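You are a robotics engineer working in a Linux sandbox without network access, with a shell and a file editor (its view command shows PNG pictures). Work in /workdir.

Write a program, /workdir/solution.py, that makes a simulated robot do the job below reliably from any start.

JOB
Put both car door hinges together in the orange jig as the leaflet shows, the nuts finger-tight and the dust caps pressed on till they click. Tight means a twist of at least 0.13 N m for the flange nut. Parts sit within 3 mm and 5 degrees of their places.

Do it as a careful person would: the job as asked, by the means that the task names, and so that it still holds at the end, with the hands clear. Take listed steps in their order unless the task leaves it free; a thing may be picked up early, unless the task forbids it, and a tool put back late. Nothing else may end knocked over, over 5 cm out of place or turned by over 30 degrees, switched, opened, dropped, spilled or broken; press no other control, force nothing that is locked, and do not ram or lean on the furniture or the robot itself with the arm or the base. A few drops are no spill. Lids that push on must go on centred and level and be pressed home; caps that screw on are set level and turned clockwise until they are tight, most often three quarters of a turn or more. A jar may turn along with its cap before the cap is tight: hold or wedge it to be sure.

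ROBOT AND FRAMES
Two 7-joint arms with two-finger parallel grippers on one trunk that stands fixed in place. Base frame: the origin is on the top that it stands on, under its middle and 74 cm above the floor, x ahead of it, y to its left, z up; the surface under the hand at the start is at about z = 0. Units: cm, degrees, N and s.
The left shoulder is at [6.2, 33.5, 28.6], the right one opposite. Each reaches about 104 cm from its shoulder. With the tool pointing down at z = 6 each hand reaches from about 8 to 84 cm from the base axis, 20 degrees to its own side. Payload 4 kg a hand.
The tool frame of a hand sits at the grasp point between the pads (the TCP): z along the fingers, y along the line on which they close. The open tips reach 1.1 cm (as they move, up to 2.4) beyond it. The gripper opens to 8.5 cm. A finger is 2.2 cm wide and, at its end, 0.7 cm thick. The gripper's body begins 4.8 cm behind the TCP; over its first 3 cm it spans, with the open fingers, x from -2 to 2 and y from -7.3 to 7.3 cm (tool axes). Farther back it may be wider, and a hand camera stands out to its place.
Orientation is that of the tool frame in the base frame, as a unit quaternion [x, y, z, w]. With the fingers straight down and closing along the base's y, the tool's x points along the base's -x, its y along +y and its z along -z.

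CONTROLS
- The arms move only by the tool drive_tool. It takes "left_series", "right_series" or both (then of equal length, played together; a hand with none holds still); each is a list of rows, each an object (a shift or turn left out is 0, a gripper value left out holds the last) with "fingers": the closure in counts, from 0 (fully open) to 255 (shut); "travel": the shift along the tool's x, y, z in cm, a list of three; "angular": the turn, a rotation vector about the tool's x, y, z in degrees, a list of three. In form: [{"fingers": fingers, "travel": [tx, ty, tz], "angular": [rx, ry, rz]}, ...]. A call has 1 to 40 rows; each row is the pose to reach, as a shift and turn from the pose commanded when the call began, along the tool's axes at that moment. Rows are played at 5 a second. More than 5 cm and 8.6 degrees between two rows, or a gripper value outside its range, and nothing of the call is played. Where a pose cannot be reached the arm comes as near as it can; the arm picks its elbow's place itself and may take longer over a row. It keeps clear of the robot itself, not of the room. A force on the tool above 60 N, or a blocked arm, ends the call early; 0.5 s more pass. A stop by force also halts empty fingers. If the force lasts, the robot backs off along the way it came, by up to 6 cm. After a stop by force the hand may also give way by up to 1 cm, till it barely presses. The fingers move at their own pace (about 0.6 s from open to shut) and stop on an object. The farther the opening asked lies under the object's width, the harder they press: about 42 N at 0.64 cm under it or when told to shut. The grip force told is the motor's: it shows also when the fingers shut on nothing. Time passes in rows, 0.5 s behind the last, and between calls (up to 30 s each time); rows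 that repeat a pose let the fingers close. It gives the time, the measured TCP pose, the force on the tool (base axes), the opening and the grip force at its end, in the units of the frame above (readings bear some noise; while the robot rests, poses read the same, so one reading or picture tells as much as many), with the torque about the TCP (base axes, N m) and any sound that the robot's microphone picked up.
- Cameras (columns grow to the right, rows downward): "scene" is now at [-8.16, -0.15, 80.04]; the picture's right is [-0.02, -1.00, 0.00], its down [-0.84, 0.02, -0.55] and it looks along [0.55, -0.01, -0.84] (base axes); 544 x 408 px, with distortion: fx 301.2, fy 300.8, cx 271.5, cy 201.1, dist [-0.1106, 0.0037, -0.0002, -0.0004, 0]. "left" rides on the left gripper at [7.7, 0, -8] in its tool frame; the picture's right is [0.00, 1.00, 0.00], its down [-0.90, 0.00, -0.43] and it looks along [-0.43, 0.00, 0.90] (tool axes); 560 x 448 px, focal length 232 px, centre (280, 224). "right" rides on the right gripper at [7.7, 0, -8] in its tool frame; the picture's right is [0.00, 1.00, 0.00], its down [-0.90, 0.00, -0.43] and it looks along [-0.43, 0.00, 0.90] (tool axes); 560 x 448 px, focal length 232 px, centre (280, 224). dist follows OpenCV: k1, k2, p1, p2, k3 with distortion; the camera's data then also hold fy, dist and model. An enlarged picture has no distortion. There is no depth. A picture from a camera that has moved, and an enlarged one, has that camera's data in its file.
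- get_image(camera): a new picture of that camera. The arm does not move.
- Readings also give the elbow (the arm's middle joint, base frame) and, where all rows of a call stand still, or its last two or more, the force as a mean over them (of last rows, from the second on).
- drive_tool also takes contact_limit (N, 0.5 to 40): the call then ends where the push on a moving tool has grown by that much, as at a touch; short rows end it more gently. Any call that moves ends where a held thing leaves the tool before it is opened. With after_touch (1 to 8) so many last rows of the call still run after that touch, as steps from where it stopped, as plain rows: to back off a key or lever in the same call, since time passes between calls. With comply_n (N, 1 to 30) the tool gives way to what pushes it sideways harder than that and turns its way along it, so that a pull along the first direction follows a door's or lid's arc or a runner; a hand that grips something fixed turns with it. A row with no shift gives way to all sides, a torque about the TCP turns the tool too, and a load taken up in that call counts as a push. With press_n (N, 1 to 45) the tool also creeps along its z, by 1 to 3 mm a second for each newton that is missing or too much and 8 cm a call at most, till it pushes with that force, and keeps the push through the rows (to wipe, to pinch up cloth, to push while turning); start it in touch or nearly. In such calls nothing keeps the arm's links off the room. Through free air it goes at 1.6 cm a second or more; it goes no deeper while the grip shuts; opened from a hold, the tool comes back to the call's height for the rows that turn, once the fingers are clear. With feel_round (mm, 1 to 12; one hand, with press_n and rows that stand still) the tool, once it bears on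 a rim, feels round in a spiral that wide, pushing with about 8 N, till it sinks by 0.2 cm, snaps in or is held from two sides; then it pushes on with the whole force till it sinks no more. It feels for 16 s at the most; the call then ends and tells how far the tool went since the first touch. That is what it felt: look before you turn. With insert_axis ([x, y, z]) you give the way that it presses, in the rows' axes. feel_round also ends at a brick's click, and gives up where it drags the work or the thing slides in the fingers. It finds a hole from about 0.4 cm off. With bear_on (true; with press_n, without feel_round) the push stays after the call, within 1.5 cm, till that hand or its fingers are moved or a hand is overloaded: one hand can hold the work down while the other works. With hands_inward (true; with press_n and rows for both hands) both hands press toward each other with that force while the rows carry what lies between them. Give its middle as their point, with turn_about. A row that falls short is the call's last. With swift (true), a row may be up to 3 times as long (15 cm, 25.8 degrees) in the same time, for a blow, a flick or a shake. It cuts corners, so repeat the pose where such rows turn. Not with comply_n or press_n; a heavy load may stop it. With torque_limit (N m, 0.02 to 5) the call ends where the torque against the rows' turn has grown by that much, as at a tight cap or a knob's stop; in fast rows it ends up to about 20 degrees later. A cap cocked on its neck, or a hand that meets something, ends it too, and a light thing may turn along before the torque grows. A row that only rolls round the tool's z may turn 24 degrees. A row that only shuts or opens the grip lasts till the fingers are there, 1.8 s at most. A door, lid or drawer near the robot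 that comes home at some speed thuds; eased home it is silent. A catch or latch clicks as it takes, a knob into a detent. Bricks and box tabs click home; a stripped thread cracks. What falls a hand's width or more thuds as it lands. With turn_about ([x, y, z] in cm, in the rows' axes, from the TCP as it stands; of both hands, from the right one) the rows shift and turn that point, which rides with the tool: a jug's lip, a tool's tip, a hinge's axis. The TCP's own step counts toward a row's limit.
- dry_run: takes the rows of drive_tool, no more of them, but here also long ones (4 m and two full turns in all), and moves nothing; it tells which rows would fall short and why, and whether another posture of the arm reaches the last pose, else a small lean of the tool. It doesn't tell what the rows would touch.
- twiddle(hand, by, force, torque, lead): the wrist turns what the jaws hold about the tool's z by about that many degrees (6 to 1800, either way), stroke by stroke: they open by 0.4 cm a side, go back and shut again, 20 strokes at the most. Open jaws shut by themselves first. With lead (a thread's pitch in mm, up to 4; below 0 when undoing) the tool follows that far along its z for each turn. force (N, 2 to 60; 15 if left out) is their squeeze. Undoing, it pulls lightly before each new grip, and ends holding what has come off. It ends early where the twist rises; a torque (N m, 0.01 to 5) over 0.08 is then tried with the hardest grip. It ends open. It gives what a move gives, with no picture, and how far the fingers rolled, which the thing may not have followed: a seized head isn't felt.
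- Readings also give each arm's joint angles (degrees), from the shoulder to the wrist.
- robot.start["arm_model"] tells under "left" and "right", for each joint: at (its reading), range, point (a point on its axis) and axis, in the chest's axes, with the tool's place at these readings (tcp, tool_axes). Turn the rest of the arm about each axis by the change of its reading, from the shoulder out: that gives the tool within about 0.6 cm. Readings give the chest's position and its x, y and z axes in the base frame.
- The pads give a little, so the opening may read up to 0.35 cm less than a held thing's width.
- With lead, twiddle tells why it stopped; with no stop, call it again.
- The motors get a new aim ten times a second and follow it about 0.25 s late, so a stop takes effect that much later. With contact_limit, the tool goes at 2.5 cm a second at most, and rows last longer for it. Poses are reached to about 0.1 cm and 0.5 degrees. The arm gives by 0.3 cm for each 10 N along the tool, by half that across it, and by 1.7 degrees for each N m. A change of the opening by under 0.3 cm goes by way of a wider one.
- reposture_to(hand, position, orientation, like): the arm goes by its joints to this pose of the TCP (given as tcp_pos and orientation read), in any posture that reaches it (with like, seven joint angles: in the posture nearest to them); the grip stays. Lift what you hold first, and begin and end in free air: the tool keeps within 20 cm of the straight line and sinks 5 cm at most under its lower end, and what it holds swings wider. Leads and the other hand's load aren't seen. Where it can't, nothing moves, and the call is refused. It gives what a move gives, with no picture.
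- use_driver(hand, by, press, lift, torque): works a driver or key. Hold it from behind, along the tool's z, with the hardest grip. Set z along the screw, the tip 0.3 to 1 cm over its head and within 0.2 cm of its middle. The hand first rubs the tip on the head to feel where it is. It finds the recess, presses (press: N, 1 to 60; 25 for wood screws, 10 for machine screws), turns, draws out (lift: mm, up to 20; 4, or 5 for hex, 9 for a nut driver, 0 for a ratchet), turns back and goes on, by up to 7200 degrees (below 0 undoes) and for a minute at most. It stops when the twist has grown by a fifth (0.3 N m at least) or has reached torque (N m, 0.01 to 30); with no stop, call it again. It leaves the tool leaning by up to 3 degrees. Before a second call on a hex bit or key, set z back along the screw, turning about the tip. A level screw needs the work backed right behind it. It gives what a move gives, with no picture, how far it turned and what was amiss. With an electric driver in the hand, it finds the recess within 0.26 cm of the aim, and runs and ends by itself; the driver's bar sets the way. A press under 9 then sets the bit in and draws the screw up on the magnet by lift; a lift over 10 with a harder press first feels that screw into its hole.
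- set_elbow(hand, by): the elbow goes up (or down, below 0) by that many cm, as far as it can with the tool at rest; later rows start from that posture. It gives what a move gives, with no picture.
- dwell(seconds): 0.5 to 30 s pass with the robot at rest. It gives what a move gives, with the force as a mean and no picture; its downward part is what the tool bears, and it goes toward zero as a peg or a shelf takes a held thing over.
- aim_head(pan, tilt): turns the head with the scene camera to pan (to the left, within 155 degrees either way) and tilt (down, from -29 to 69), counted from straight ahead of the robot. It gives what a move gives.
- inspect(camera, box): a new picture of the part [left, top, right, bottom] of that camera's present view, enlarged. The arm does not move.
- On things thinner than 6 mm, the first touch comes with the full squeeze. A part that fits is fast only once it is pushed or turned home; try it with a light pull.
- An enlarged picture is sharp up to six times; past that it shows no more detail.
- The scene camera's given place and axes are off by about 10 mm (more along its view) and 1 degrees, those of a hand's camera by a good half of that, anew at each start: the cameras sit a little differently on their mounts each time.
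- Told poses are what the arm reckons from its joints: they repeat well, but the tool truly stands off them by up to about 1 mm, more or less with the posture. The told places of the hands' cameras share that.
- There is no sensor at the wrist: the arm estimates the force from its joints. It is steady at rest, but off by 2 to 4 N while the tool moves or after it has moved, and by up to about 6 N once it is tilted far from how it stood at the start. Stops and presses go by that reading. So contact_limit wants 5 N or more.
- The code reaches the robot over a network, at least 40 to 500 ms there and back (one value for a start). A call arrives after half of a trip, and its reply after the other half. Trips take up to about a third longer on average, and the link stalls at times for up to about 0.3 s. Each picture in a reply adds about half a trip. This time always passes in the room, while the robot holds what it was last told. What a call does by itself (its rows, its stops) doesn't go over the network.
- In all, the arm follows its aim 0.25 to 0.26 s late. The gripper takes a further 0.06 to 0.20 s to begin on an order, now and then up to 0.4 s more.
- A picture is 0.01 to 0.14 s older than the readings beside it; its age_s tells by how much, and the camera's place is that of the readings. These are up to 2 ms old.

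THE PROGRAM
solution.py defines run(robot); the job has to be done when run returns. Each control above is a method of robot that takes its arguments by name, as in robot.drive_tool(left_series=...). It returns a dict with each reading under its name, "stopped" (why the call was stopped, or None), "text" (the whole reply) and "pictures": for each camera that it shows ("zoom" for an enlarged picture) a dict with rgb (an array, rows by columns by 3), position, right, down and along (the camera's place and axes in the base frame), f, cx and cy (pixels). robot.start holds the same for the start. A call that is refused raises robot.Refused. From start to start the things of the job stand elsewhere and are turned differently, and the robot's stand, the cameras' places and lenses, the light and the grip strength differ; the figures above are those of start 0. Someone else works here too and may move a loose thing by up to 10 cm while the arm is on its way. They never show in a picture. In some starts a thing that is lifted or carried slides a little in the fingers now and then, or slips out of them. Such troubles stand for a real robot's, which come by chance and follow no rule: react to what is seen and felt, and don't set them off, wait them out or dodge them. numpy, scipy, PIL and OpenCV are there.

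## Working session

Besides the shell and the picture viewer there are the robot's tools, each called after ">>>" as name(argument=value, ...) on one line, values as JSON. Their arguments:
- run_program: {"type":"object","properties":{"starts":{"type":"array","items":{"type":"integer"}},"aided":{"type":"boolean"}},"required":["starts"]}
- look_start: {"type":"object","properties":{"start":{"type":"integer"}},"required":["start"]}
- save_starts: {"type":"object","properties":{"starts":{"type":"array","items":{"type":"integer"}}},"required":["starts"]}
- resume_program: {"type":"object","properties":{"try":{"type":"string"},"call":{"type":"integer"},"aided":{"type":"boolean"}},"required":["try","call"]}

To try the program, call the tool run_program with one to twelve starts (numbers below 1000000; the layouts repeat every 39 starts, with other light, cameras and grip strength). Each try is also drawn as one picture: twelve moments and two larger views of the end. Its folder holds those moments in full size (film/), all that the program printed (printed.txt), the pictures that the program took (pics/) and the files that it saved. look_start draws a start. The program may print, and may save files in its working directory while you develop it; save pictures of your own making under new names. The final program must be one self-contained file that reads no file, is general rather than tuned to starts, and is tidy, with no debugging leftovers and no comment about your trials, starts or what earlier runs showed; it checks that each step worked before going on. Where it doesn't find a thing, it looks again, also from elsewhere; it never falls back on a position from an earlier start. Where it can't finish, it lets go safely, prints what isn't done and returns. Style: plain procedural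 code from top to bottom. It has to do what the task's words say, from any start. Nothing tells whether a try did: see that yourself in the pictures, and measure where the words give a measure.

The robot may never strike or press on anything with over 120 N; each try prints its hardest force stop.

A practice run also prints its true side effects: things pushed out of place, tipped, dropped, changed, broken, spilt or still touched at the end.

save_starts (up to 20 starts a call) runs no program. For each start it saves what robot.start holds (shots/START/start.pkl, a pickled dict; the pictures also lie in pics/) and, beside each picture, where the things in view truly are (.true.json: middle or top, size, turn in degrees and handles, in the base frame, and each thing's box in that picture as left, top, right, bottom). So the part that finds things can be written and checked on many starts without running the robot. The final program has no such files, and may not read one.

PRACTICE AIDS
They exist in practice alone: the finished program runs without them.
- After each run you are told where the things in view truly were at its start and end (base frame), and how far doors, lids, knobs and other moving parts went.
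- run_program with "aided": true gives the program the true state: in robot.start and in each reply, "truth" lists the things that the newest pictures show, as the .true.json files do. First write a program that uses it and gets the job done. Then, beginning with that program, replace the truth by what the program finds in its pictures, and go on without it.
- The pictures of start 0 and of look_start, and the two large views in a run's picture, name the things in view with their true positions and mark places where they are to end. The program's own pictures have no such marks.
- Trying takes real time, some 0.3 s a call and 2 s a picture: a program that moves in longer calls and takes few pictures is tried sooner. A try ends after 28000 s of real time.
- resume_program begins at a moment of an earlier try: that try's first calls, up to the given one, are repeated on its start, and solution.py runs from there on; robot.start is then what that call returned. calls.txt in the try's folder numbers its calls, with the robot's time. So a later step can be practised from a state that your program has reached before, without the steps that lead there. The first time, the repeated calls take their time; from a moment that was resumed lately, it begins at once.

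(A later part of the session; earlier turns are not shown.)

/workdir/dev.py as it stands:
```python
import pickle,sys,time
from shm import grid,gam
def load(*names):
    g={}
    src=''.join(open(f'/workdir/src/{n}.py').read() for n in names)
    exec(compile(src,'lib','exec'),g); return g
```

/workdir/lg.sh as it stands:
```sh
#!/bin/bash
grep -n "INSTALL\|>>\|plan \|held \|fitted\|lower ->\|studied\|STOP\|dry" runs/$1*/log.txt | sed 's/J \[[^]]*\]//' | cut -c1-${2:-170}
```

```bash
cd /workdir; ./lg.sh 032_start355 190 | awk '/DROP/{f=1} f' | grep -v "dry\|no clear" | head -70; echo; grep -h "twidd" runs/032_start35[345]/log.txt runs/032_start362/log.txt | cut -c1-260
```

```text
299: 672 421.6 >> Trying anew: DROP nut.
305: 679 425.6   fitted nut None
340: 764 491.8   plan nut [20.65, -22.04, 0.77] h29 l0 left cost 4.9 w1.7 g2.6 tilt 0/0 True
353: 810 513.2   studied nut [22.0, -24.3, 1.8] [21.06, -22.13, 1.93] l15 s 0.31 e -0.15 truth []
354: 810 513.2 >> Trying anew: the nut is not where it was.
363: 849 543.7   plan nut [22.44, -5.83, 3.52] h-3 l0 left cost 14.3 w1.96 g2.86 tilt 20/20 False
376: 899 571.3   studied nut [22.4, -5.8, 4.0] [26.17, -3.71, 2.93] l106 s 0.44 e -0.15 truth []
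377: 899 571.3 >> Trying anew: the nut is not where it was.
405: 969 632.1   plan nut [28.56, 34.62, 0.77] h14 l0 right cost 4.0 w1.7 g2.6 tilt 0/0 True
417:1009 652.0   studied nut [28.6, 34.6, 1.3] [32.87, 29.5, 0.81] l89 s 0.20 e -0.27 truth []
418:1009 652.0 >> Trying anew: the nut is not where it was.
452:1102 731.4   plan nut [6.91, -22.95, -0.0] h31 l0 right cost 11.4 w1.7 g2.6 tilt 40/40 False
458:1139 740.8   plan nut [6.77, -22.98, 0.0] h24 l0 right cost 10.1 w1.7 g2.6 tilt 40/40 False
464:1164 752.8   plan nut [6.87, -23.01, 0.0] h24 l0 right cost 9.9 w1.7 g2.6 tilt 40/40 False
467:1171 764.7   lower -> 0.03 [0.01, 0.02]
472:1185 774.9   lower -> 0.04 [0.06, -0.03]
539:1373 913.5   studied nut [23.4, 11.9, 0.0] [24.91, 12.8, 5.52] l46 s 0.54 e 0.07 truth []
551:1453 954.4   studied nut [24.9, 12.8, 5.5] [24.9, 12.8, 5.52] l46 s 0.48 e -0.05 truth []
552:1453 954.4 >> Trying anew: the nut is not where it was.
573:1515 1010.3   plan nut [38.31, -1.07, -0.0] h-0 l0 left cost 1.2 w1.7 g2.6 tilt 0/0 True
579:1528 1016.9   plan nut [38.26, -1.11, 0.0] h0 l0 left cost 0.7 w1.7 g2.6 tilt 0/0 True
582:1533 1026.6   lower -> 0.02 [0.05, -0.1]
587:1540 1031.2   held  [-0.04, -0.0, 0.02] [0.0, 0.0, -0.0] trim -0.05
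592:1547 1035.9   lower -> 0.2 [-0.01, 0.0]
595:1765 1215.6 twidd l 0 {'by': 1800, 'force': 15, 'torque': 0.2, 'lead': 1.5} [23.84, 10.03, 8.44] F [3.0, 0.0, 0.0] g 2.6  STOP the twist at the wrist rose to the torque asked for fingers
601:1773 1220.1   fitted nut [0.0, 0.0, 0.0] lean 0.2 s 0.59
602:1773 1220.1 INSTALL nut 1 call 550
603:1783 1220.1   plan nut [28.93, 34.58, 0.77] h30 l0 left cost 5.4 w1.7 g2.6 tilt 20/20 False
615:1868 1244.4   studied nut [28.9, 34.6, 1.3] none truth []
616:1868 1244.4 >> Trying anew: the nut is not where it was.
679:2080 1404.2   studied nut [23.4, 11.9, 0.0] [25.11, 13.25, 4.45] l107 s 0.58 e 0.16 truth []
691:2181 1449.3   studied nut [25.1, 13.2, 4.4] [25.11, 13.25, 4.41] l107 s 0.57 e 0.17 truth []
692:2237 1449.3   plan shove nut [25.59, 13.15, 4.57] h-73 l107 None None
697:2259 1487.1   lower -> -0.0 [-0.01, -0.01]
703:2377 1568.0 >> Trying anew: the left arm fell short.
705:2377 1569.2 INSTALL nut -1 call 655
807:2419 1594.5 >> Stopped: the left flange nut could not be fitted.
810:2420 1595.5 >> Not done: left flange nut, right flange nut, left dust cap, right dust cap

1481 889.2 twidd l 0 {'by': 1800, 'force': 15, 'torque': 0.2, 'lead': 1.5} [28.83, 5.09, 9.0] F [2.0, 1.0, 1.0] g 2.59 J [6, 48, -69, 119, 57, 56, 168]  fingers rolled: 830.0 | strokes: 6
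1586 959.8 twidd l 0 {'by': 1800, 'force': 15, 'torque': 0.2, 'lead': 1.5} [28.79, 5.05, 8.64] F [0.0, -0.0, -0.0] g 2.59 J [7, 50, -70, 119, 59, 57, 166]  fingers rolled: 900.0 | strokes: 6
1655 1009.0 twidd l 0 {'by': 1800, 'force': 15, 'torque': 0.2, 'lead': 1.5} [28.79, 5.05, 8.6] F [1.0, 0.0, 1.0] g 2.62 J [27, 31, -33, 120, 30, 36, 42] STOP the twist at the wrist rose to the torque asked for fingers rolled: 425.0 | strokes: 5
1852 1139.7 twidd r 0 {'by': 1800, 'force': 15, 'torque': 0.2, 'lead': 1.5} [28.7, -4.9, 8.89] F [-2.0, -1.0, 1.0] g 2.59 J [95, 41, 65, 121, -49, 51, -175]  fingers rolled: 1030.0 | strokes: 6
1959 1210.1 twidd r 0 {'by': 1800, 'force': 15, 'torque': 0.2, 'lead': 1.5} [28.74, -4.94, 8.48] F [-0.0, -2.0, 1.0] g 2.59 J [93, 40, 63, 122, -50, 49, -175]  fingers rolled: 900.0 | strokes: 6
2016 1246.5 twidd r 0 {'by': 1800, 'force': 15, 'torque': 0.2, 'lead': 1.5} [28.8, -4.95, 8.39] F [-2.0, -1.0, 1.0] g 2.59 J [59, 28, 11, 121, -10, 33, -43] STOP the twist at the wrist rose to the torque asked for fingers rolled: 219.0 | strokes: 4
 939 587.3 twidd l 0 {'by': 1800, 'force': 15, 'torque': 0.2, 'lead': 1.5} [28.84, -0.01, 8.83] F [1.0, -0.0, 0.0] g 2.6 J [13, 53, -70, 112, 58, 61, 170]  fingers rolled: 850.0 | strokes: 6
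1054 657.1 twidd l 0 {'by': 1800, 'force': 15, 'torque': 0.2, 'lead': 1.5} [28.88, 0.07, 8.48] F [2.0, -1.0, -0.0] g 2.6 J [14, 52, -67, 111, 57, 59, 162]  fingers rolled: 890.0 | strokes: 6
1133 706.5 twidd l 0 {'by': 1800, 'force': 15, 'torque': 0.2, 'lead': 1.5} [28.9, 0.02, 8.42] F [-0.0, -1.0, -1.0] g 2.6 J [36, 34, -26, 112, 22, 38, 29] STOP the twist at the wrist rose to the torque asked for fingers rolled: 425.0 | strokes: 5
1287 808.0 twidd r 0 {'by': 1800, 'force': 15, 'torque': 0.2, 'lead': 1.5} [28.68, -9.99, 8.92] F [1.0, -1.0, 1.0] g 2.6 J [88, 34, 61, 128, -46, 44, -176]  fingers rolled: 990.0 | strokes: 6
1416 877.7 twidd r 0 {'by': 1800, 'force': 15, 'torque': 0.2, 'lead': 1.5} [28.78, -10.03, 8.53] F [1.0, -1.0, 3.0] g 2.6 J [87, 34, 59, 129, -46, 42, -175]  fingers rolled: 900.0 | strokes: 6
1472 915.0 twidd r 0 {'by': 1800, 'force': 15, 'torque': 0.2, 'lead': 1.5} [28.7, -9.98, 8.41] F [-0.0, -0.0, 1.0] g 2.6 J [60, 24, 20, 128, -17, 29, -74] STOP the twist at the wrist rose to the torque asked for fingers rolled: 271.0 | strokes: 4
1603 1005.8 twidd r 0 {'by': -1800, 'force': 20, 'torque': 0.8, 'lead': -1.5} [28.78, -10.15, 8.73] F [0.0, -3.0, 0.0] g 2.91 J [-2, 46, -70, 125, 57, 52, 166]  fingers rolled: -900.0 | strokes: 6
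1715 1093.4 twidd r 0 {'by': -1800, 'force': 20, 'torque': 0.8, 'lead': -1.5} [28.8, -10.06, 8.81] F [-0.0, 0.0, 0.0] g 2.6 J [-3, 49, -74, 125, 60, 56, 163]  fingers rolled: -900.0 | strokes: 6
1774 1147.9 twidd r 0 {'by': -1800, 'force': 20, 'torque': 0.8, 'lead': -1.5} [28.84, -10.14, 9.45] F [-0.0, -2.0, 0.0] g 1.69 J [-3, 49, -75, 124, 58, 58, 164] STOP it has come off its thread and is still held fingers rolled: -540.0 | strokes: 4
2197 1402.0 twidd l 0 {'by': 1800, 'force': 15, 'torque': 0.2, 'lead': 1.5} [28.9, -9.92, 8.87] F [-1.0, -1.0, 0.0] g 2.6 J [28, 55, -61, 95, 53, 63, 165]  fingers rolled: 840.0 | strokes: 6
2298 1472.7 twidd l 0 {'by': 1800, 'force': 15, 'torque': 0.2, 'lead': 1.5} [28.84, -9.95, 8.71] F [-2.0, -0.0, 0.0] g 2.6 J [28, 55, -62, 95, 54, 63, 165]  fingers rolled: 900.0 | strokes: 6
2372 1525.3 twidd l 0 {'by': 1800, 'force': 15, 'torque': 0.2, 'lead': 1.5} [28.85, -9.98, 9.0] F [-1.0, -2.0, 0.0] g 0.0 J [47, 40, -24, 96, 21, 47, 30] STOP the grip shut on nothing fingers rolled: 424.0 | strokes: 4
2397 1550.4 twidd l 0 {'by': 1800, 'force': 15, 'torque': 0.2, 'lead': 1.5} [28.88, -9.98, 8.45] F [1.0, -1.0, -1.0] g 2.81 J [39, 45, -38, 95, 34, 52, 76] STOP the twist at the wrist rose to the torque asked for fingers rolled: 12.0 | strokes: 2
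1631 1096.2 twidd l 0 {'by': 1800, 'force': 15, 'torque': 0.2, 'lead': 1.5} [23.81, 10.0, 8.98] F [1.0, -0.0, 2.0] g 2.6 J [2, 49, -78, 131, 61, 56, 171]  fingers rolled: 860.0 | strokes: 6
1709 1166.7 twidd l 0 {'by': 1800, 'force': 15, 'torque': 0.2, 'lead': 1.5} [23.82, 10.1, 8.63] F [1.0, -1.0, -0.0] g 2.6 J [2, 50, -78, 131, 63, 58, 170]  fingers rolled: 900.0 | strokes: 6
1765 1215.6 twidd l 0 {'by': 1800, 'force': 15, 'torque': 0.2, 'lead': 1.5} [23.84, 10.03, 8.44] F [3.0, 0.0, 0.0] g 2.6 J [27, 26, -32, 131, 27, 30, 25] STOP the twist at the wrist rose to the torque asked for fingers rolled: 399.0 | strokes: 5
2373 1564.0 twidd l 0 {'by': -1800, 'force': 20, 'torque': 0.8, 'lead': -1.5} [23.81, 9.95, 8.77] F [3.0, -1.0, 1.0] g 2.91 J [95, 30, 58, 134, -42, 38, -165]  fingers rolled: -1030.0 | strokes: 6
 882 523.1 twidd r 0 {'by': 1800, 'force': 15, 'torque': 0.2, 'lead': 1.5} [28.74, -4.95, 8.74] F [-0.0, 2.0, -2.0] g 2.58 J [93, 39, 62, 122, -49, 48, -175]  fingers rolled: 910.0 | strokes: 6
1012 593.0 twidd r 0 {'by': 1800, 'force': 15, 'torque': 0.2, 'lead': 1.5} [28.77, -4.91, 8.27] F [0.0, 2.0, -0.0] g 2.58 J [93, 40, 62, 122, -49, 48, -175]  fingers rolled: 900.0 | strokes: 6
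1092 639.7 twidd r 0 {'by': 1800, 'force': 15, 'torque': 0.2, 'lead': 1.5} [28.76, -4.89, 8.13] F [0.0, 3.0, -1.0] g 2.62 J [60, 28, 11, 121, -9, 32, -46] STOP the twist at the wrist rose to the torque asked for fingers rolled: 361.0 | strokes: 5
1270 754.1 twidd r 0 {'by': 1800, 'force': 15, 'torque': 0.2, 'lead': 1.5} [28.83, -14.95, 8.8] F [-2.0, 2.0, -0.0] g 2.58 J [88, 40, 75, 134, -54, 50, -175]  fingers rolled: 860.0 | strokes: 6
1399 824.8 twidd r 0 {'by': 1800, 'force': 15, 'torque': 0.2, 'lead': 1.5} [28.82, -14.94, 8.39] F [-1.0, 2.0, 1.0] g 2.58 J [88, 39, 74, 135, -56, 48, -175]  fingers rolled: 900.0 | strokes: 6
1478 874.0 twidd r 0 {'by': 1800, 'force': 15, 'torque': 0.2, 'lead': 1.5} [28.85, -14.98, 8.19] F [-0.0, 2.0, 0.0] g 2.58 J [48, 22, 14, 133, -16, 26, -37] STOP the twist at the wrist rose to the torque asked for fingers rolled: 389.0 | strokes: 5
1608 962.8 twidd r 0 {'by': -1800, 'force': 20, 'torque': 0.8, 'lead': -1.5} [28.84, -14.95, 8.88] F [0.0, 3.0, 0.0] g 2.93 J [-9, 41, -69, 132, 58, 47, 149]  fingers rolled: -1030.0 | strokes: 6
1706 1038.3 twidd r 0 {'by': -1800, 'force': 20, 'torque': 0.8, 'lead': -1.5} [28.9, -14.97, 8.81] F [-2.0, 0.0, 0.0] g 2.58 J [-13, 60, -88, 131, 68, 70, 167]  fingers rolled: -700.0 | strokes: 5
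1772 1096.3 twidd r 0 {'by': -1800, 'force': 20, 'torque': 0.8, 'lead': -1.5} [28.88, -14.98, 9.04] F [-2.0, 2.0, -2.0] g 1.94 J [-13, 63, -91, 131, 68, 73, 164] STOP it has come off its thread and is still held fingers rolled: -520.0 | strokes: 4
2031 1268.4 twidd r 0 {'by': 1800, 'force': 15, 'torque': 0.2, 'lead': 1.5} [28.88, -14.86, 8.82] F [-1.0, 2.0, -2.0] g 2.58 J [90, 40, 76, 134, -55, 49, -175]  fingers rolled: 860.0 | strokes: 6
2144 1339.1 twidd r 0 {'by': 1800, 'force': 15, 'torque': 0.2, 'lead': 1.5} [28.84, -14.79, 8.39] F [-2.0, 2.0, 1.0] g 2.62 J [90, 42, 76, 134, -56, 50, -175]  fingers rolled: 900.0 | strokes: 6
2229 1387.5 twidd r 0 {'by': 1800, 'force': 15, 'torque': 0.2, 'lead': 1.5} [28.89, -14.89, 8.28] F [-0.0, 2.0, 1.0] g 2.62 J [53, 22, 18, 133, -14, 27, -42] STOP the twist at the wrist rose to the torque asked for fingers rolled: 415.0 | strokes: 5
```

```bash
cd /workdir; for s in 364 367; do echo == $s; ./lg.sh 032_start$s 170 | awk '/DROP/{f=1} f' | grep -v "dry\|no clear" | head -48; done
```

```text
== 364
370:1139 738.3 >> Trying anew: DROP nut.
376:1147 743.8   fitted nut None
441:1341 884.9   studied nut [28.3, 16.9, 0.0] [25.91, 13.36, 2.28] l118 s 0.44 e -0.02 truth []
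449:1406 925.3   studied nut [28.3, 9.9, 0.0] [25.98, 7.89, 2.5] l74 s 0.43 e -0.03 truth []
456:1461 961.3   studied nut [28.3, 2.9, 0.0] [25.45, 7.13, 1.84] l83 s 0.43 e -0.03 truth []
457:1461 961.3 >> Trying anew: no nut was found.
464:1482 988.0   plan nut [25.2, 8.52, 1.02] h31 l0 left cost 5.7 w1.96 g2.86 tilt 0/0 True
476:1530 1011.2   studied nut [25.2, 8.5, 1.5] [25.56, 12.28, 1.89] l82 s 0.36 e -0.16 truth []
477:1530 1011.2 >> Trying anew: the nut is not where it was.
481:1547 1033.5   plan nut [18.36, 38.74, 0.77] h30 l0 left cost 14.3 w1.96 g2.86 tilt 30/30 False
493:1593 1060.9   studied nut [18.4, 38.7, 1.3] [18.35, 39.11, 1.86] l0 s 0.29 e -0.17 truth []
494:1593 1060.9 >> Trying anew: the nut is not where it was.
516:1652 1114.7   plan nut [18.36, 38.84, 0.77] h14 l0 left cost 15.0 w1.96 g2.86 tilt 30/30 False
530:1755 1151.2   studied nut [18.4, 38.8, 1.3] [18.25, 38.87, 2.3] l14 s 0.35 e -0.11 truth []
531:1755 1151.2 >> Trying anew: the nut is not where it was.
556:1889 1235.1   studied nut [23.1, 20.0, -0.0] none truth []
570:1941 1286.4   plan nut [18.3, 39.2, 0.77] h16 l0 left cost 8.5 w1.7 g2.6 tilt 30/30 False
583:2002 1316.7   studied nut [18.3, 39.2, 1.3] [18.33, 38.92, 1.71] l180 s 0.33 e -0.13 truth []
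584:2002 1316.7 >> Trying anew: the nut is not where it was.
652:2246 1503.0   studied nut [28.3, 16.9, 0.0] [25.35, 13.02, 1.87] l87 s 0.46 e -0.00 truth []
659:2303 1542.2   studied nut [28.3, 9.9, 0.0] [25.13, 12.35, 2.16] l107 s 0.46 e 0.00 truth []
660:2309 1542.2   plan nut [25.62, 12.35, 2.3] h3 l107 right cost 30.1 w2.06 g2.96 tilt 40/67 False
676:2396 1615.7   studied nut [25.1, 12.4, 2.2] [25.54, 12.87, 1.97] l109 s 0.39 e -0.07 truth []
677:2396 1615.7 >> Trying anew: the nut is not where it was.
690:2455 1659.5   studied nut [30.8, 18.3, 0.0] [32.15, 14.8, 3.29] l89 s 0.56 e -0.03 truth []
752:2637 1821.7   studied nut [28.3, 9.9, 0.0] [31.05, 15.0, 2.98] l80 s 0.46 e -0.09 truth []
759:2690 1857.3   studied nut [28.3, 16.9, 0.0] [31.11, 14.32, 3.35] l81 s 0.47 e -0.08 truth []
766:2737 1893.3   studied nut [28.3, 2.9, 0.0] [31.18, 5.31, 2.94] l89 s 0.56 e 0.06 truth []
778:2809 1941.0   studied nut [31.2, 5.3, 2.9] [31.24, 5.29, 3.83] l86 s 0.42 e -0.08 truth []
779:2809 1941.0 >> Trying anew: the nut is not where it was.
805:2877 2018.6   plan nut [18.3, 39.32, 0.77] h15 l0 left cost 8.5 w1.7 g2.6 tilt 30/30 False
818:2922 2048.9   studied nut [18.3, 39.3, 1.3] [18.17, 39.07, 1.94] l0 s 0.35 e -0.11 truth []
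819:2922 2048.9 >> Trying anew: the nut is not where it was.
820:2932 2048.9 >> Traceback (most recent call last):
== 367
370:1144 692.7 >> Trying anew: DROP nut.
376:1153 696.6   fitted nut None
440:1340 813.3   studied nut [28.5, -16.9, 0.0] [29.91, -17.82, 5.92] l27 s 0.54 e 0.04 truth []
441:1349 813.3   plan nut [30.12, -17.73, 5.47] h-138 l27 right cost 10.4 w1.96 g2.86 tilt 13/24 False
454:1433 866.3   studied nut [29.9, -17.8, 5.9] [29.93, -17.78, 5.86] l28 s 0.46 e -0.02 truth []
455:1433 866.3 >> Trying anew: the nut is not where it was.
523:1609 1012.0   studied nut [28.5, -16.9, 0.0] [29.9, -17.83, 5.95] l26 s 0.54 e 0.05 truth []
524:1613 1012.0   plan nut [30.11, -17.74, 5.5] h-79 l26 right cost 10.3 w1.96 g2.86 tilt 13/23 False
537:1709 1057.1   studied nut [29.9, -17.8, 6.0] [29.93, -17.78, 5.87] l29 s 0.48 e -0.00 truth []
538:1709 1057.1 >> Trying anew: the nut is not where it was.
604:1948 1208.5   studied nut [28.5, -16.9, 0.0] [29.89, -17.82, 5.89] l27 s 0.55 e 0.06 truth []
605:1958 1208.5   plan nut [30.11, -17.73, 5.44] h-138 l27 right cost 10.5 w1.96 g2.86 tilt 13/24 False
618:2038 1264.4   studied nut [29.9, -17.8, 5.9] [29.93, -17.78, 5.85] l28 s 0.45 e -0.03 truth []
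619:2038 1264.4 >> Trying anew: the nut is not where it was.
684:2270 1413.0   studied nut [28.5, -16.9, 0.0] [29.9, -17.82, 5.91] l27 s 0.55 e 0.05 truth []
685:2274 1413.0   plan nut [30.11, -17.74, 5.45] h157 l27 right cost 11.1 w1.96 g2.86 tilt 16/34 False
698:2341 1465.1   studied nut [29.9, -17.8, 5.9] [29.93, -17.78, 5.89] l28 s 0.46 e -0.02 truth []
699:2341 1465.1 >> Trying anew: the nut is not where it was.
764:2516 1612.5   studied nut [28.5, -16.9, 0.0] [29.97, -17.84, 5.86] l27 s 0.37 e 0.00 truth []
765:2520 1612.5   plan nut [30.18, -17.75, 5.41] h-80 l27 right cost 11.5 w1.96 g2.86 tilt 16/33 False
778:2587 1666.7   studied nut [30.0, -17.8, 5.9] [29.95, -17.78, 5.87] l29 s 0.47 e -0.01 truth []
779:2587 1666.7 >> Trying anew: the nut is not where it was.
845:2764 1818.3   studied nut [28.5, -16.9, 0.0] [29.95, -17.76, 5.84] l28 s 0.53 e 0.02 truth []
846:2769 1818.3   plan nut [30.17, -17.67, 5.39] h-138 l28 left cost 11.8 w1.96 g2.86 tilt 14/25 False
858:2825 1857.6   studied nut [29.9, -17.8, 5.8] [29.94, -17.76, 5.82] l28 s 0.48 e 0.06 truth []
859:2830 1857.6   plan nut [30.16, -17.66, 5.37] h-140 l28 left cost 11.4 w1.96 g2.86 tilt 12/18 False
871:2885 1899.8   studied nut [29.9, -17.8, 5.8] [29.96, -17.76, 5.83] l28 s 0.57 e 0.07 truth []
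872:2890 1899.8   plan nut [30.18, -17.67, 5.38] h-140 l28 left cost 11.6 w1.96 g2.86 tilt 17/14 False
873:2903 1899.8 >> ry: _run(R())
```

```bash
cd /workdir; cat t_view.py t_st3.py; grep -n "VIEW.*study\|studied" runs/032_start364/log.txt | head -14; grep -n "VIEW.*\(study\|look_again\)\|studied" runs/032_start367/log.txt | tail -n +20 | head -24
```

```text
import pickle,glob,numpy as np,sys,cv2,time
from dev import *
g=load('a_base','b_forms','c_vision','d_find','e_arm','f_setup','g_scan','h_plan','i_do'); globals().update(g)
KIND={'body leaf':'body','blue dotted door leaf':'blue','yellow dotted door leaf':'yellow','flanged bush':'bush','flange nut':'nut','dust cap':'cap','peg board':'board'}
def get(run,n):
    d=pickle.load(open(glob.glob(f'runs/{run}*/v{n:03d}.pkl')[-1],'rb'))
    th=[dict(t) for t in d['things']]
    cell=dict(things=th,jig=[t for t in th if t['kind']=='jig'][0],tone=d['tone'],table=d['table'],told=d['told'],held=d['held'],hands=d['hands'],lost={},unexplained=[],failed=[],working=d['view']['hand'])
    w=d['view']; P=w['pose']
    view=view_of(dict(rgb=w['rgb'],position=P[:3,3],right=P[:3,0],down=P[:3,1],along=P[:3,2],f=w['f'],cx=w['centre'][0]+.5,cy=w['centre'][1]+.5))
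    view|=dict(hand=w['hand'],covers=robot_covers(cell))
    return cell,view,d
def over(view,items,im=None):
    im=gam(view['rgb']).copy() if im is None else im
    for form,pose,col,*oth in items:
        pts,_=outline(view,form,pose,oth[0] if oth else ())
        for u,v in project(view,carry(pose,pts)): cv2.circle(im,(int(round(u)),int(round(v))),0,col,1)
    return im
if __name__=='__main__':
    ims=[];lab=[]
    for a in sys.argv[2:]:
        run,n=a.split(':'); cell,view,d=get(run,int(n)); items=[]
        if 'o' in sys.argv[1]:
            if cell['held']: items.append((FORMS[cell['held']['part']['kind']],tool(cell,view['hand'])@cell['held']['hold'],(0,255,0)))
            items+=[(FORMS[t['kind']],t['pose'],(255,0,255),screens(without(cell['things'],t),t['pose'][:3,3])) for t in cell['things'] if t['kind'] in STOCK]
        ims.append(over(view,items)); lab.append(a+' '+d['caller'])
    grid(ims,lab,'/tmp/m.png',2 if len(ims)<5 else 3,1)
from t_view import *
import sys
for a in sys.argv[1:]:
    run,n,kind,x,y=a.split(':'); n=int(n)
    cs=[get(run,k) for k in range(n-2,n+1)]; cell=cs[-1][0]; views=[c[1] for c in cs]
    s0,c0=g['sunk'],g['clash']; log=[]
    def sunk2(cell,kind,pose):
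        r=s0(cell,kind,pose); log.append((middle(kind,pose).round(2).tolist(),round(lean(pose)),round(r,2),[t['kind'] for t in cell['things'] if c0(dict(kind=kind,pose=pose),t)],
           round(np.mean([support(v,FORMS[kind],pose,screens(cell['things'],pose[:3,3]))[0] for v in views]),2))); return r
    g['sunk']=sunk2
    r=tumbled(cell,views,kind,np.array([float(x),float(y),0])); g['sunk']=s0
    print(a, r.get('share'), r['evidence']); [print('   ',l) for l in log[-6:]]
436:1300 875.9 VIEW 76 call 367 study left 24
438:1305 880.5 VIEW 77 call 370 study left 24
440:1310 884.9 VIEW 78 call 373 study left 24
441:1341 884.9   studied nut [28.3, 16.9, 0.0] [25.91, 13.36, 2.28] l118 s 0.44 e -0.02 truth []
443:1361 910.0 VIEW 79 call 376 study left 24
445:1367 915.0 VIEW 80 call 379 study left 24
448:1378 925.3 VIEW 81 call 383 study left 24
449:1406 925.3   studied nut [28.3, 9.9, 0.0] [25.98, 7.89, 2.5] l74 s 0.43 e -0.03 truth []
451:1423 949.4 VIEW 82 call 386 study left 24
453:1428 955.4 VIEW 83 call 389 study left 24
455:1434 961.3 VIEW 84 call 392 study left 24
456:1461 961.3   studied nut [28.3, 2.9, 0.0] [25.45, 7.13, 1.84] l83 s 0.43 e -0.03 truth []
471:1494 1000.0 VIEW 89 call 405 study left 24
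473:1498 1005.2 VIEW 90 call 408 study left 24
256: 662 399.0 VIEW 40 call 215 look_again right 18
281: 700 427.6 VIEW 43 call 234 look_again right 60
283: 705 427.6 VIEW 44 call 235 look_again right 18
298: 739 455.2 VIEW 45 call 248 look_again right 60
300: 743 455.2 VIEW 46 call 249 look_again right 18
325: 771 479.4 VIEW 49 call 268 look_again right 60
327: 773 479.4 VIEW 50 call 269 look_again right 18
355:1120 675.5 VIEW 53 call 291 look_again right 60
357:1126 675.5 VIEW 54 call 292 look_again right 18
435:1299 807.7 VIEW 74 call 370 study right 24
437:1303 810.5 VIEW 75 call 373 study right 24
439:1307 813.3 VIEW 76 call 376 study right 24
440:1340 813.3   studied nut [28.5, -16.9, 0.0] [29.91, -17.82, 5.92] l27 s 0.54 e 0.04 truth []
443:1375 844.4 VIEW 77 call 379 look_again right 60
445:1382 844.4 VIEW 78 call 380 look_again right 18
448:1389 851.8 VIEW 79 call 383 study right 24
450:1395 856.8 VIEW 80 call 386 study right 24
453:1406 866.3 VIEW 81 call 391 study left 24
454:1433 866.3   studied nut [29.9, -17.8, 5.9] [29.93, -17.78, 5.86] l28 s 0.46 e -0.02 truth []
518:1584 1006.4 VIEW 100 call 460 study right 24
520:1587 1009.2 VIEW 101 call 463 study right 24
522:1590 1012.0 VIEW 102 call 466 study right 24
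523:1609 1012.0   studied nut [28.5, -16.9, 0.0] [29.9, -17.83, 5.95] l26 s 0.54 e 0.05 truth []
526:1629 1035.8 VIEW 103 call 469 look_again right 60
```

```bash
cd /workdir; export OMP_NUM_THREADS=1 OPENBLAS_NUM_THREADS=1; python3 t_view.py n 032_start364:76 032_start364:77 032_start364:78 032_start367:79 032_start367:80 032_start367:81; cp /tmp/m.png /tmp/m1.png; python3 t_st3.py 032_start364:78:nut:28.3:16.9 032_start367:81:nut:29.9:-17.8
```

```text
032_start364:78:nut:28.3:16.9 0.4355697429706414 -0.024301509406845834
    ([31.19, 15.4, 2.79], 92, np.float64(0.44), ['body'], np.float64(0.49))
    ([25.88, 13.32, 2.24], 118, np.float64(-0.0), [], np.float64(0.44))
    ([26.23, 13.17, 3.58], 97, np.float64(-0.0), [], np.float64(0.33))
    ([26.38, 12.58, 3.59], 97, np.float64(-0.0), [], np.float64(0.37))
    ([31.19, 15.32, 2.82], 92, np.float64(0.42), ['body'], np.float64(0.49))
    ([26.22, 13.19, 3.6], 97, np.float64(-0.0), [], np.float64(0.34))
032_start367:81:nut:29.9:-17.8 0.46019066813593446 -0.016683365640312586
    ([29.98, -17.81, 5.81], 28, np.float64(-0.0), [], np.float64(0.42))
    ([29.94, -17.79, 5.85], 27, np.float64(-0.0), [], np.float64(0.44))
    ([29.94, -17.78, 5.83], 28, np.float64(-0.0), [], np.float64(0.46))
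    ([29.94, -17.78, 5.85], 30, np.float64(-0.0), [], np.float64(0.46))
    ([30.0, -17.8, 5.82], 32, np.float64(-0.0), [], np.float64(0.4))
    ([29.93, -17.84, 5.94], 28, np.float64(-0.0), [], np.float64(0.4))
```

View /tmp/m1.png

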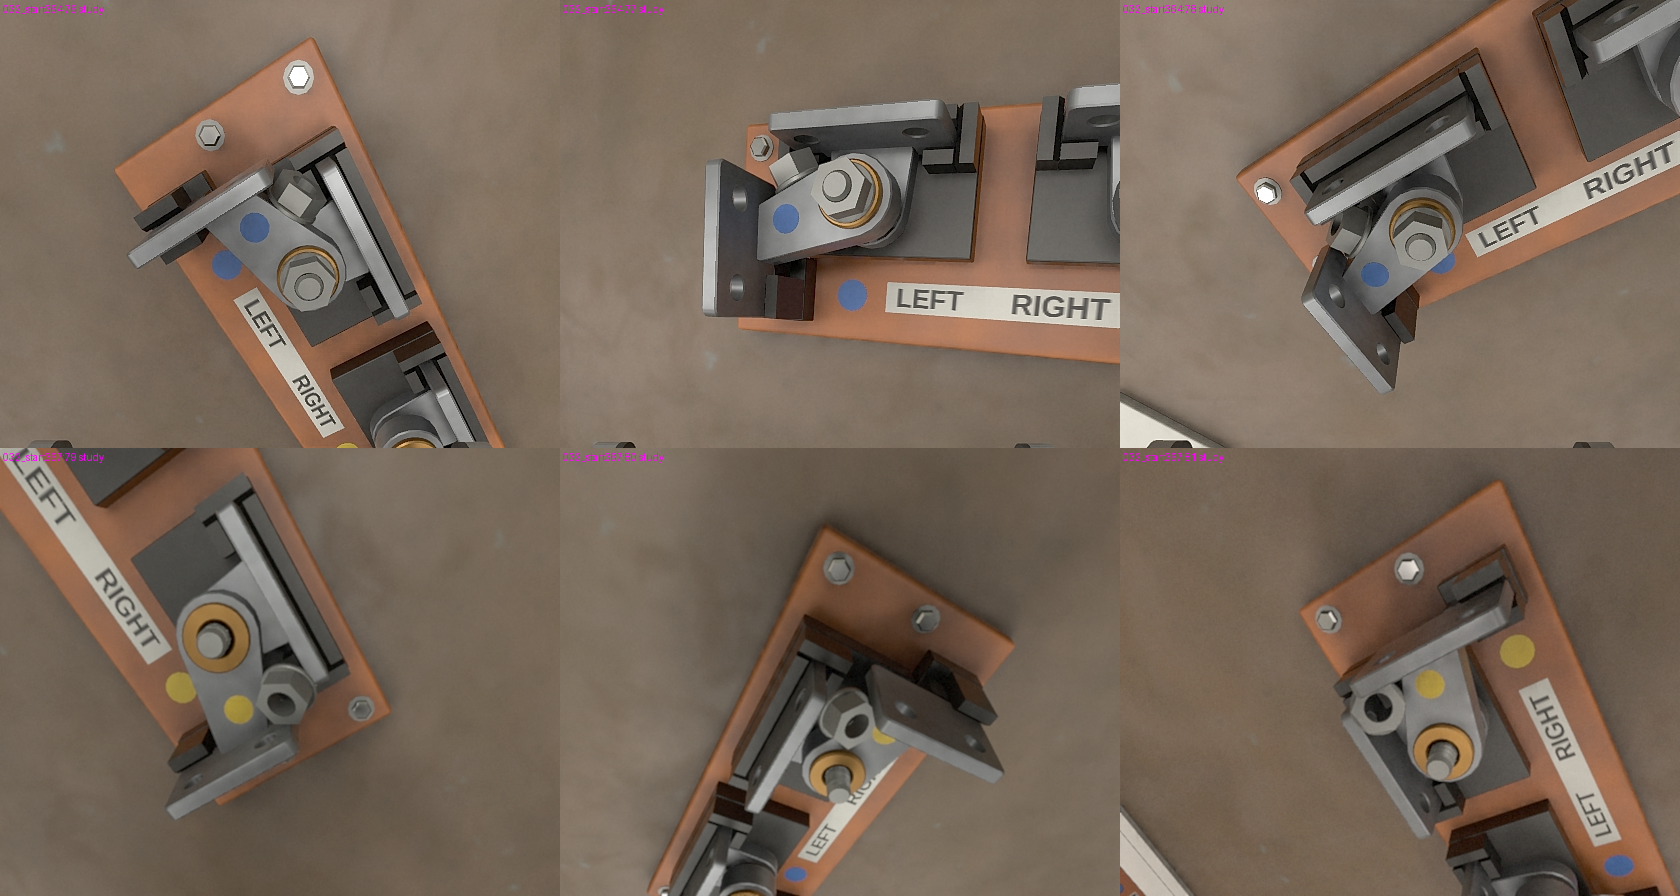

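```bash
cd /workdir; for s in 353 358 370; do echo == $s; grep -n "INSTALL\|>>\|plan \|fitted\|studied\|TAKE\|STOP" runs/032_start$s/log.txt | sed 's/J \[[^]]*\]//' | cut -c1-150 | awk '/DROP/{f=1} f' | grep -v "dry\|no clear\|twidd" | head -52; done
```

```text
== 353
267: 581 338.8 >> Trying anew: DROP nut.
273: 587 343.1   fitted nut None
339: 747 463.6   studied nut [28.4, -7.0, 0.0] [29.92, -7.8, 5.44] l53 s 0.57 e 0.03 truth []
352: 807 497.7   studied nut [29.9, -7.8, 5.4] [29.92, -7.86, 5.42] l53 s 0.51 e 0.07 truth []
353: 813 497.7   plan shove nut [30.31, -7.73, 5.11] h-168 l53 None None
354: 813 497.7 TAKE APART 1 call 307
367: 888 544.4 >> Trying anew: there was no way to grasp the nut.
369: 890 546.0 INSTALL yellow 1 call 320
370: 893 546.0   plan nut [30.31, -7.73, 5.11] h-168 l53 left cost 14.8 w1.7 g2.25 tilt 20/33 False
382: 934 561.6   studied nut [29.9, -7.9, 5.4] [31.3, -3.79, 3.41] l89 s 0.54 e -0.01 truth []
383: 934 561.6 >> Trying anew: the nut is not where it was.
384: 938 561.6   plan nut [30.92, -13.26, 1.02] h2 l180 left cost 35.2 w2.06 g2.96 tilt 30/60 False
396: 992 597.8   studied nut [30.8, -12.9, 1.0] [30.85, -13.27, 0.69] l180 s 0.71 e 0.41 truth []
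397: 999 597.8   plan nut [30.85, -13.27, 1.2] h-168 l180 left cost 31.8 w2.06 g2.96 tilt 30/60 False
403:1027 619.5   plan nut [30.8, -13.23, 1.2] h-168 l180 left cost 31.5 w2.06 g2.96 tilt 30/60 False
410:1046 640.7 drive l 6  [43.31, 11.95, 7.35] F [1.0, -2.0, 0.0] g 0.0  STOP stopped in row 6 (left hand): the held thing left the tool 
411:1046 640.7 >> Trying anew: stopped in row 6 (left hand): the held thing left the tool; the commanded pose is now the measured one.
414:1048 643.6   plan yellow [48.74, -24.04, -0.0] h122 l0 left cost 3.1 w0.6 g1.5 tilt 0/0 True
426:1090 658.9   studied yellow [49.3, -22.0, 2.0] [49.46, -22.16, 2.0] l0 s 0.46 e 0.09 truth []
427:1091 658.9   plan yellow [48.93, -24.23, -0.02] h122 l0 left cost 2.8 w0.6 g1.5 tilt 0/0 True
439:1188 690.5   studied yellow [49.5, -22.2, 2.0] [49.41, -22.12, 1.93] l0 s 0.53 e 0.17 truth []
440:1188 690.5   plan yellow [48.89, -24.19, -0.09] h123 l0 left cost 2.9 w0.6 g1.5 tilt 0/0 True
446:1218 725.6   plan yellow [48.9, -24.15, -0.09] h123 l0 left cost 1.9 w0.6 g1.5 tilt 0/0 True
465:1266 750.8   fitted yellow [-0.04, -0.03, 0.0] lean 0.2 s 0.62
466:1266 750.8 INSTALL bush 1 call 406
470:1273 757.4   fitted bush [-0.02, -0.01, 0.0] lean 0.1 s 0.85
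471:1273 757.4 INSTALL nut -1 call 409
475:1280 761.4   plan nut [47.11, 4.3, 0.0] h15 l0 left cost 1.4 w1.7 g2.6 tilt 0/0 True
481:1313 766.5   plan nut [46.87, 4.48, 1.02] h-1 l180 left cost 29.3 w2.06 g2.96 tilt 50/40 False
487:1342 784.6   plan nut [46.9, 4.57, 1.02] h2 l180 left cost 28.4 w2.06 g2.96 tilt 50/40 False
493:1359 804.2 drive l 26  [46.43, 3.3, 8.93] F [-1.0, -0.0, -0.0] g 0.0  STOP stopped in row 3 (left hand): the held thing left the tool 
494:1359 804.2 >> Trying anew: stopped in row 3 (left hand): the held thing left the tool; the commanded pose is now the measured one.
500:1367 809.9   plan nut [48.02, 6.32, -0.0] h15 l0 left cost 2.5 w1.7 g2.6 tilt 0/0 True
506:1375 814.0   plan nut [47.84, 6.33, 0.0] h9 l0 left cost 1.2 w1.7 g2.6 tilt 0/0 True
518:1396 829.9 drive l 9 {'contact_limit': 8} [28.87, 4.92, 9.23] F [2.0, 1.0, 3.0] g 1.66  STOP stopped in row 9 (left hand): the force on the tool c
528:1663 1013.2   fitted nut [0.0, 0.0, 0.01] lean 0.2 s 0.65
529:1663 1013.2 INSTALL nut 1 call 455
530:1675 1013.2   plan nut [29.65, 34.61, -0.0] h45 l0 right cost 5.8 w1.7 g2.6 tilt 10/10 False
537:1715 1028.7   plan nut [29.39, 34.86, 0.0] h44 l0 right cost 3.7 w1.7 g2.6 tilt 10/10 False
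548:1735 1056.9   plan nut [49.43, -21.99, 0.0] h30 l0 right cost 0.6 w1.7 g2.6 tilt 0/0 True
554:1744 1058.9   plan nut [49.5, -22.06, 0.0] h30 l0 right cost 0.5 w1.7 g2.6 tilt 0/0 True
566:1761 1075.5 drive r 9 {'contact_limit': 8} [28.79, -4.95, 9.22] F [-0.0, -1.0, 2.0] g 1.66  STOP stopped in row 8 (right hand): the force on the t
576:2023 1253.3   fitted nut [-0.0, 0.0, 0.01] lean 0.2 s 0.66
577:2023 1253.3 INSTALL cap -1 call 494
578:2023 1253.3   plan cap [21.3, 10.72, -0.0] h0 l0 right cost 0.4 w2.49 g3.39 tilt 0/0 True
584:2035 1256.6   plan cap [21.14, 10.93, -0.0] h0 l0 right cost 0.3 w2.49 g3.39 tilt 0/0 True
604:2068 1281.3 INSTALL cap 1 call 515
605:2071 1281.3   plan cap [21.7, -29.64, 0.0] h-0 l0 right cost 6.9 w2.49 g3.39 tilt 20/20 False
611:2087 1289.6   plan cap [21.67, -29.67, -0.0] h-0 l0 right cost 6.1 w2.49 g3.39 tilt 20/20 False
622:2109 1311.0   plan cap [49.43, -21.99, 0.0] h-60 l0 right cost 0.7 w2.49 g3.39 tilt 0/0 True
628:2115 1313.0   plan cap [49.63, -22.26, -0.0] h-0 l0 right cost 0.5 w2.49 g3.39 tilt 0/0 True
649:2152 1340.7 >> Both hinges are together.
== 358
320: 726 518.0 >> Trying anew: DROP nut.
326: 733 523.8   fitted nut None
401: 956 705.7   studied nut [28.3, -7.0, 0.0] [31.32, -5.12, 3.14] l81 s 0.51 e 0.00 truth []
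413:1011 739.1   studied nut [31.3, -5.1, 3.1] [29.72, -7.95, 4.31] l80 s 0.47 e 0.04 truth []
414:1020 739.1   plan shove nut [30.18, -8.17, 4.22] h151 l80 None None
415:1020 739.1 TAKE APART 1 call 365
427:1067 783.2 >> Trying anew: there was no way to grasp the nut.
429:1068 785.2 INSTALL yellow 1 call 377
435:1129 796.1   plan shove nut [30.17, -8.17, 4.22] h151 l80 left tilt 20 tip [27.8, -7.0, 4.0] way [2.6, -4.4, 0.0]
440:1149 827.2 >> Trying anew: there was no way to grasp the nut.
442:1151 828.7   plan yellow [39.26, -21.63, -0.0] h-131 l0 left cost 1.4 w0.6 g1.5 tilt 0/0 True
448:1165 833.8   plan yellow [39.36, -21.94, 0.0] h-131 l0 left cost 0.6 w0.6 g1.5 tilt 0/0 True
467:1210 863.0   fitted yellow [0.01, 0.05, 0.0] lean 0.4 s 0.64
468:1210 863.0 INSTALL bush 1 call 407
472:1215 866.5   fitted bush [0.0, -0.0, 0.01] lean 0.1 s 0.84
473:1215 866.5 INSTALL nut -1 call 410
474:1217 866.5   plan nut [21.74, 44.35, -0.0] h2 l0 left cost 6.8 w1.7 g2.6 tilt 20/20 False
480:1230 874.2   plan nut [21.94, 44.31, 0.0] h4 l0 left cost 6.2 w1.7 g2.6 tilt 20/20 False
486:1241 882.2   plan nut [21.88, 44.37, -0.0] h3 l0 left cost 6.1 w1.7 g2.6 tilt 20/20 False
497:1269 907.2   plan nut [41.34, 2.04, 0.0] h0 l0 left cost 0.5 w1.7 g2.6 tilt 0/0 True
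503:1280 911.1   plan nut [41.36, 2.03, -0.0] h-0 l0 left cost 0.3 w1.7 g2.6 tilt 0/0 True
525:1569 1111.4   fitted nut [-0.01, -0.0, 0.0] lean 0.1 s 0.69
526:1569 1111.4 INSTALL nut 1 call 451
527:1587 1111.4   plan nut [32.18, -11.66, 4.22] h151 l80 left cost 21.7 w1.7 g2.25 tilt 0/51 False
539:1694 1145.4   studied nut [31.7, -11.4, 4.3] [30.65, -11.67, 1.96] l96 s 0.51 e 0.19 truth []
540:1732 1145.4   plan nut [30.71, -12.17, 2.01] h-158 l96 left cost 24.4 w2.06 g2.96 tilt 0/51 False
546:1792 1180.9   plan nut [30.63, -12.2, 2.01] h-158 l96 left cost 23.0 w2.06 g2.96 tilt 0/51 False
557:1826 1222.7   plan nut [41.34, 2.04, 0.0] h99 l0 left cost 0.9 w1.7 g2.6 tilt 0/0 True
563:1841 1226.5   plan nut [40.9, 1.39, -0.0] h33 l0 left cost 0.3 w1.7 g2.6 tilt 0/0 True
585:2099 1405.6   fitted nut [-0.01, -0.04, 0.0] lean 0.3 s 0.72
596:2161 1449.9   fitted nut [-0.01, -0.01, -0.0] lean 0.3 s 0.69
597:2161 1449.9 INSTALL cap -1 call 510
598:2161 1449.9   plan cap [37.4, 18.11, -0.0] h0 l0 left cost 1.1 w2.49 g3.39 tilt 0/0 True
604:2175 1454.8   plan cap [37.52, 18.1, -0.0] h0 l0 left cost 0.8 w2.49 g3.39 tilt 0/0 True
624:2214 1487.6 INSTALL cap 1 call 531
625:2214 1487.6   plan cap [37.15, -34.98, 0.0] h0 l0 right cost 4.1 w2.49 g3.39 tilt 0/0 True
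632:2228 1498.7   plan cap [37.14, -34.91, -0.0] h0 l0 right cost 2.0 w2.49 g3.39 tilt 0/0 True
653:2267 1537.8 >> Both hinges are together.
== 370
335: 767 515.4 >> Trying anew: DROP nut.
341: 775 520.6   fitted nut None
396: 939 638.8   studied nut [1.6, -7.8, 0.0] [3.87, -3.15, 0.99] l74 s 0.27 e -0.36 truth []
416:1019 694.5   studied nut [28.4, 3.0, 0.0] [31.39, 5.57, 3.88] l76 s 0.45 e -0.10 truth []
423:1055 719.9   studied nut [28.4, 10.0, 0.0] [25.67, 7.81, 1.71] l118 s 0.43 e -0.03 truth []
430:1121 742.8   studied nut [28.4, 17.0, 0.0] [25.59, 12.93, 1.83] l88 s 0.36 e -0.10 truth []
431:1126 742.8   plan nut [29.62, 37.97, 0.0] h46 l0 right cost 5.2 w1.7 g2.6 tilt 10/10 False
437:1155 769.4   plan nut [29.64, 38.38, 0.0] h48 l0 right cost 4.9 w1.7 g2.6 tilt 10/10 False
522:1418 970.0   studied nut [28.4, 3.0, 0.0] [29.65, 2.24, 4.39] l82 s 0.63 e 0.15 truth []
535:1489 1019.7   studied nut [29.6, 2.2, 4.4] [29.77, 2.18, 4.44] l92 s 0.46 e 0.02 truth []
536:1501 1019.7   plan shove nut [30.21, 1.91, 4.46] h-119 l92 None None
537:1501 1019.7 TAKE APART 1 call 489
548:1567 1080.8 drive r 16 {'contact_limit': 6} [32.95, -9.33, 5.4] F [1.0, 2.0, -3.0] g 0.61  STOP stopped in row 14 (right hand): the force on the t
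552:1570 1083.1 >> Trying anew: there was no way to grasp the nut.
554:1571 1084.9 INSTALL yellow 1 call 505
566:1667 1110.0   studied nut [28.0, 2.4, 2.7] [28.02, 2.42, 2.72] l0 s 0.64 e 0.26 truth []
567:1689 1110.0   plan nut [28.02, 2.42, 2.21] h142 l0 right cost 16.1 w1.96 g2.86 tilt 10/10 False
579:1781 1158.5   studied nut [28.0, 2.4, 2.7] [28.04, 2.42, 2.71] l0 s 0.66 e 0.30 truth []
580:1792 1158.5   plan nut [28.04, 2.42, 2.2] h24 l0 right cost 16.4 w1.96 g2.86 tilt 10/10 False
586:1847 1191.4   plan nut [28.06, 2.45, 2.2] h24 l0 right cost 16.0 w1.96 g2.86 tilt 10/10 False
590:1858 1211.5 >> Trying anew: the fingers met something above the nut.
592:1872 1213.5   plan nut [28.06, 2.45, 2.2] h24 l0 left cost 16.8 w1.96 g2.86 tilt 10/10 False
600:1906 1234.2   plan nut [28.0, 2.49, 2.2] h24 l0 left cost 14.8 w1.96 g2.86 tilt 10/10 False
604:1914 1249.6 >> Trying anew: the fingers met something above the nut.
606:1921 1251.6   plan nut [28.0, 2.49, 2.2] h24 l0 left cost 20.8 w1.96 g2.86 tilt 10/10 False
612:1940 1259.1   plan nut [28.0, 2.51, 2.2] h24 l0 left cost 20.8 w1.96 g2.86 tilt 10/10 False
614:1952 1274.4 drive l 15 {'contact_limit': 8} [27.42, 1.95, 5.34] F [-2.0, -1.0, 0.0] g 2.79  STOP stopped in row 15 (left hand): the force on the t
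616:1952 1274.4 >> Trying anew: the fingers met something above the nut.
618:1965 1276.4   plan nut [28.0, 2.51, 2.2] h24 l0 right cost 23.9 w1.96 g2.86 tilt 10/10 False
625:2004 1294.0   plan nut [28.06, 2.44, 2.2] h24 l0 right cost 22.0 w1.96 g2.86 tilt 10/10 False
636:2026 1324.7   plan yellow [31.79, -13.38, -0.0] h95 l0 right cost 2.2 w0.6 g1.5 tilt 0/0 True
649:2100 1348.8   studied yellow [33.4, -12.0, 2.0] [33.33, -11.89, 1.94] l0 s 0.37 e 0.08 truth []
650:2100 1348.8   plan yellow [31.97, -13.53, -0.08] h97 l0 right cost 2.6 w0.6 g1.5 tilt 0/0 True
656:2134 1383.3   plan yellow [32.01, -13.58, -0.08] h97 l0 right cost 2.2 w0.6 g1.5 tilt 0/0 True
662:2145 1398.6 drive r 23  [32.82, -9.31, 8.61] F [1.0, -1.0, -0.0] g 0.0  STOP stopped in row 1 (right hand): the held thing left the tool 
663:2145 1398.6 >> Trying anew: stopped in row 1 (right hand): the held thing left the tool; the commanded pose is now the measured one.
670:2155 1409.1   fitted yellow None
674:2169 1413.5   plan yellow [32.91, -11.64, 0.0] h93 l0 right cost 3.6 w0.6 g1.5 tilt 0/0 True
680:2198 1424.0   plan yellow [32.97, -11.81, -0.0] h96 l0 right cost 2.2 w0.6 g1.5 tilt 0/0 True
700:2247 1459.3   fitted yellow [-0.04, 0.03, 0.01] lean 0.3 s 0.56
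701:2247 1459.3 INSTALL bush 1 call 629
705:2255 1467.2   fitted bush [0.0, 0.0, 0.01] lean 0.0 s 0.79
706:2255 1467.2 INSTALL nut -1 call 632
707:2255 1467.2   plan nut [41.49, 0.05, -0.0] h16 l0 right cost 0.4 w1.7 g2.6 tilt 0/0 True
713:2266 1470.7   plan nut [41.53, 0.03, -0.0] h15 l0 right cost 0.4 w1.7 g2.6 tilt 0/0 True
735:2557 1695.2   fitted nut [0.0, 0.0, 0.0] lean 0.4 s 0.66
736:2557 1695.2 INSTALL nut 1 call 655
737:2557 1695.2   plan nut [14.36, -4.33, -0.0] h-1 l0 left cost 2.7 w1.7 g2.6 tilt 0/0 True
750:2605 1722.4   studied nut [14.4, -4.3, 0.5] [19.24, -0.44, 7.8] l116 s 0.29 e -0.37 truth []
751:2605 1722.4 >> Trying anew: the nut is not where it was.
752:2606 1722.4   plan nut [41.31, -22.16, -0.0] h28 l0 left cost 1.2 w1.7 g2.6 tilt 0/0 True
758:2627 1746.7   plan nut [41.28, -22.01, -0.0] h30 l0 left cost 0.8 w1.7 g2.6 tilt 0/0 True
```

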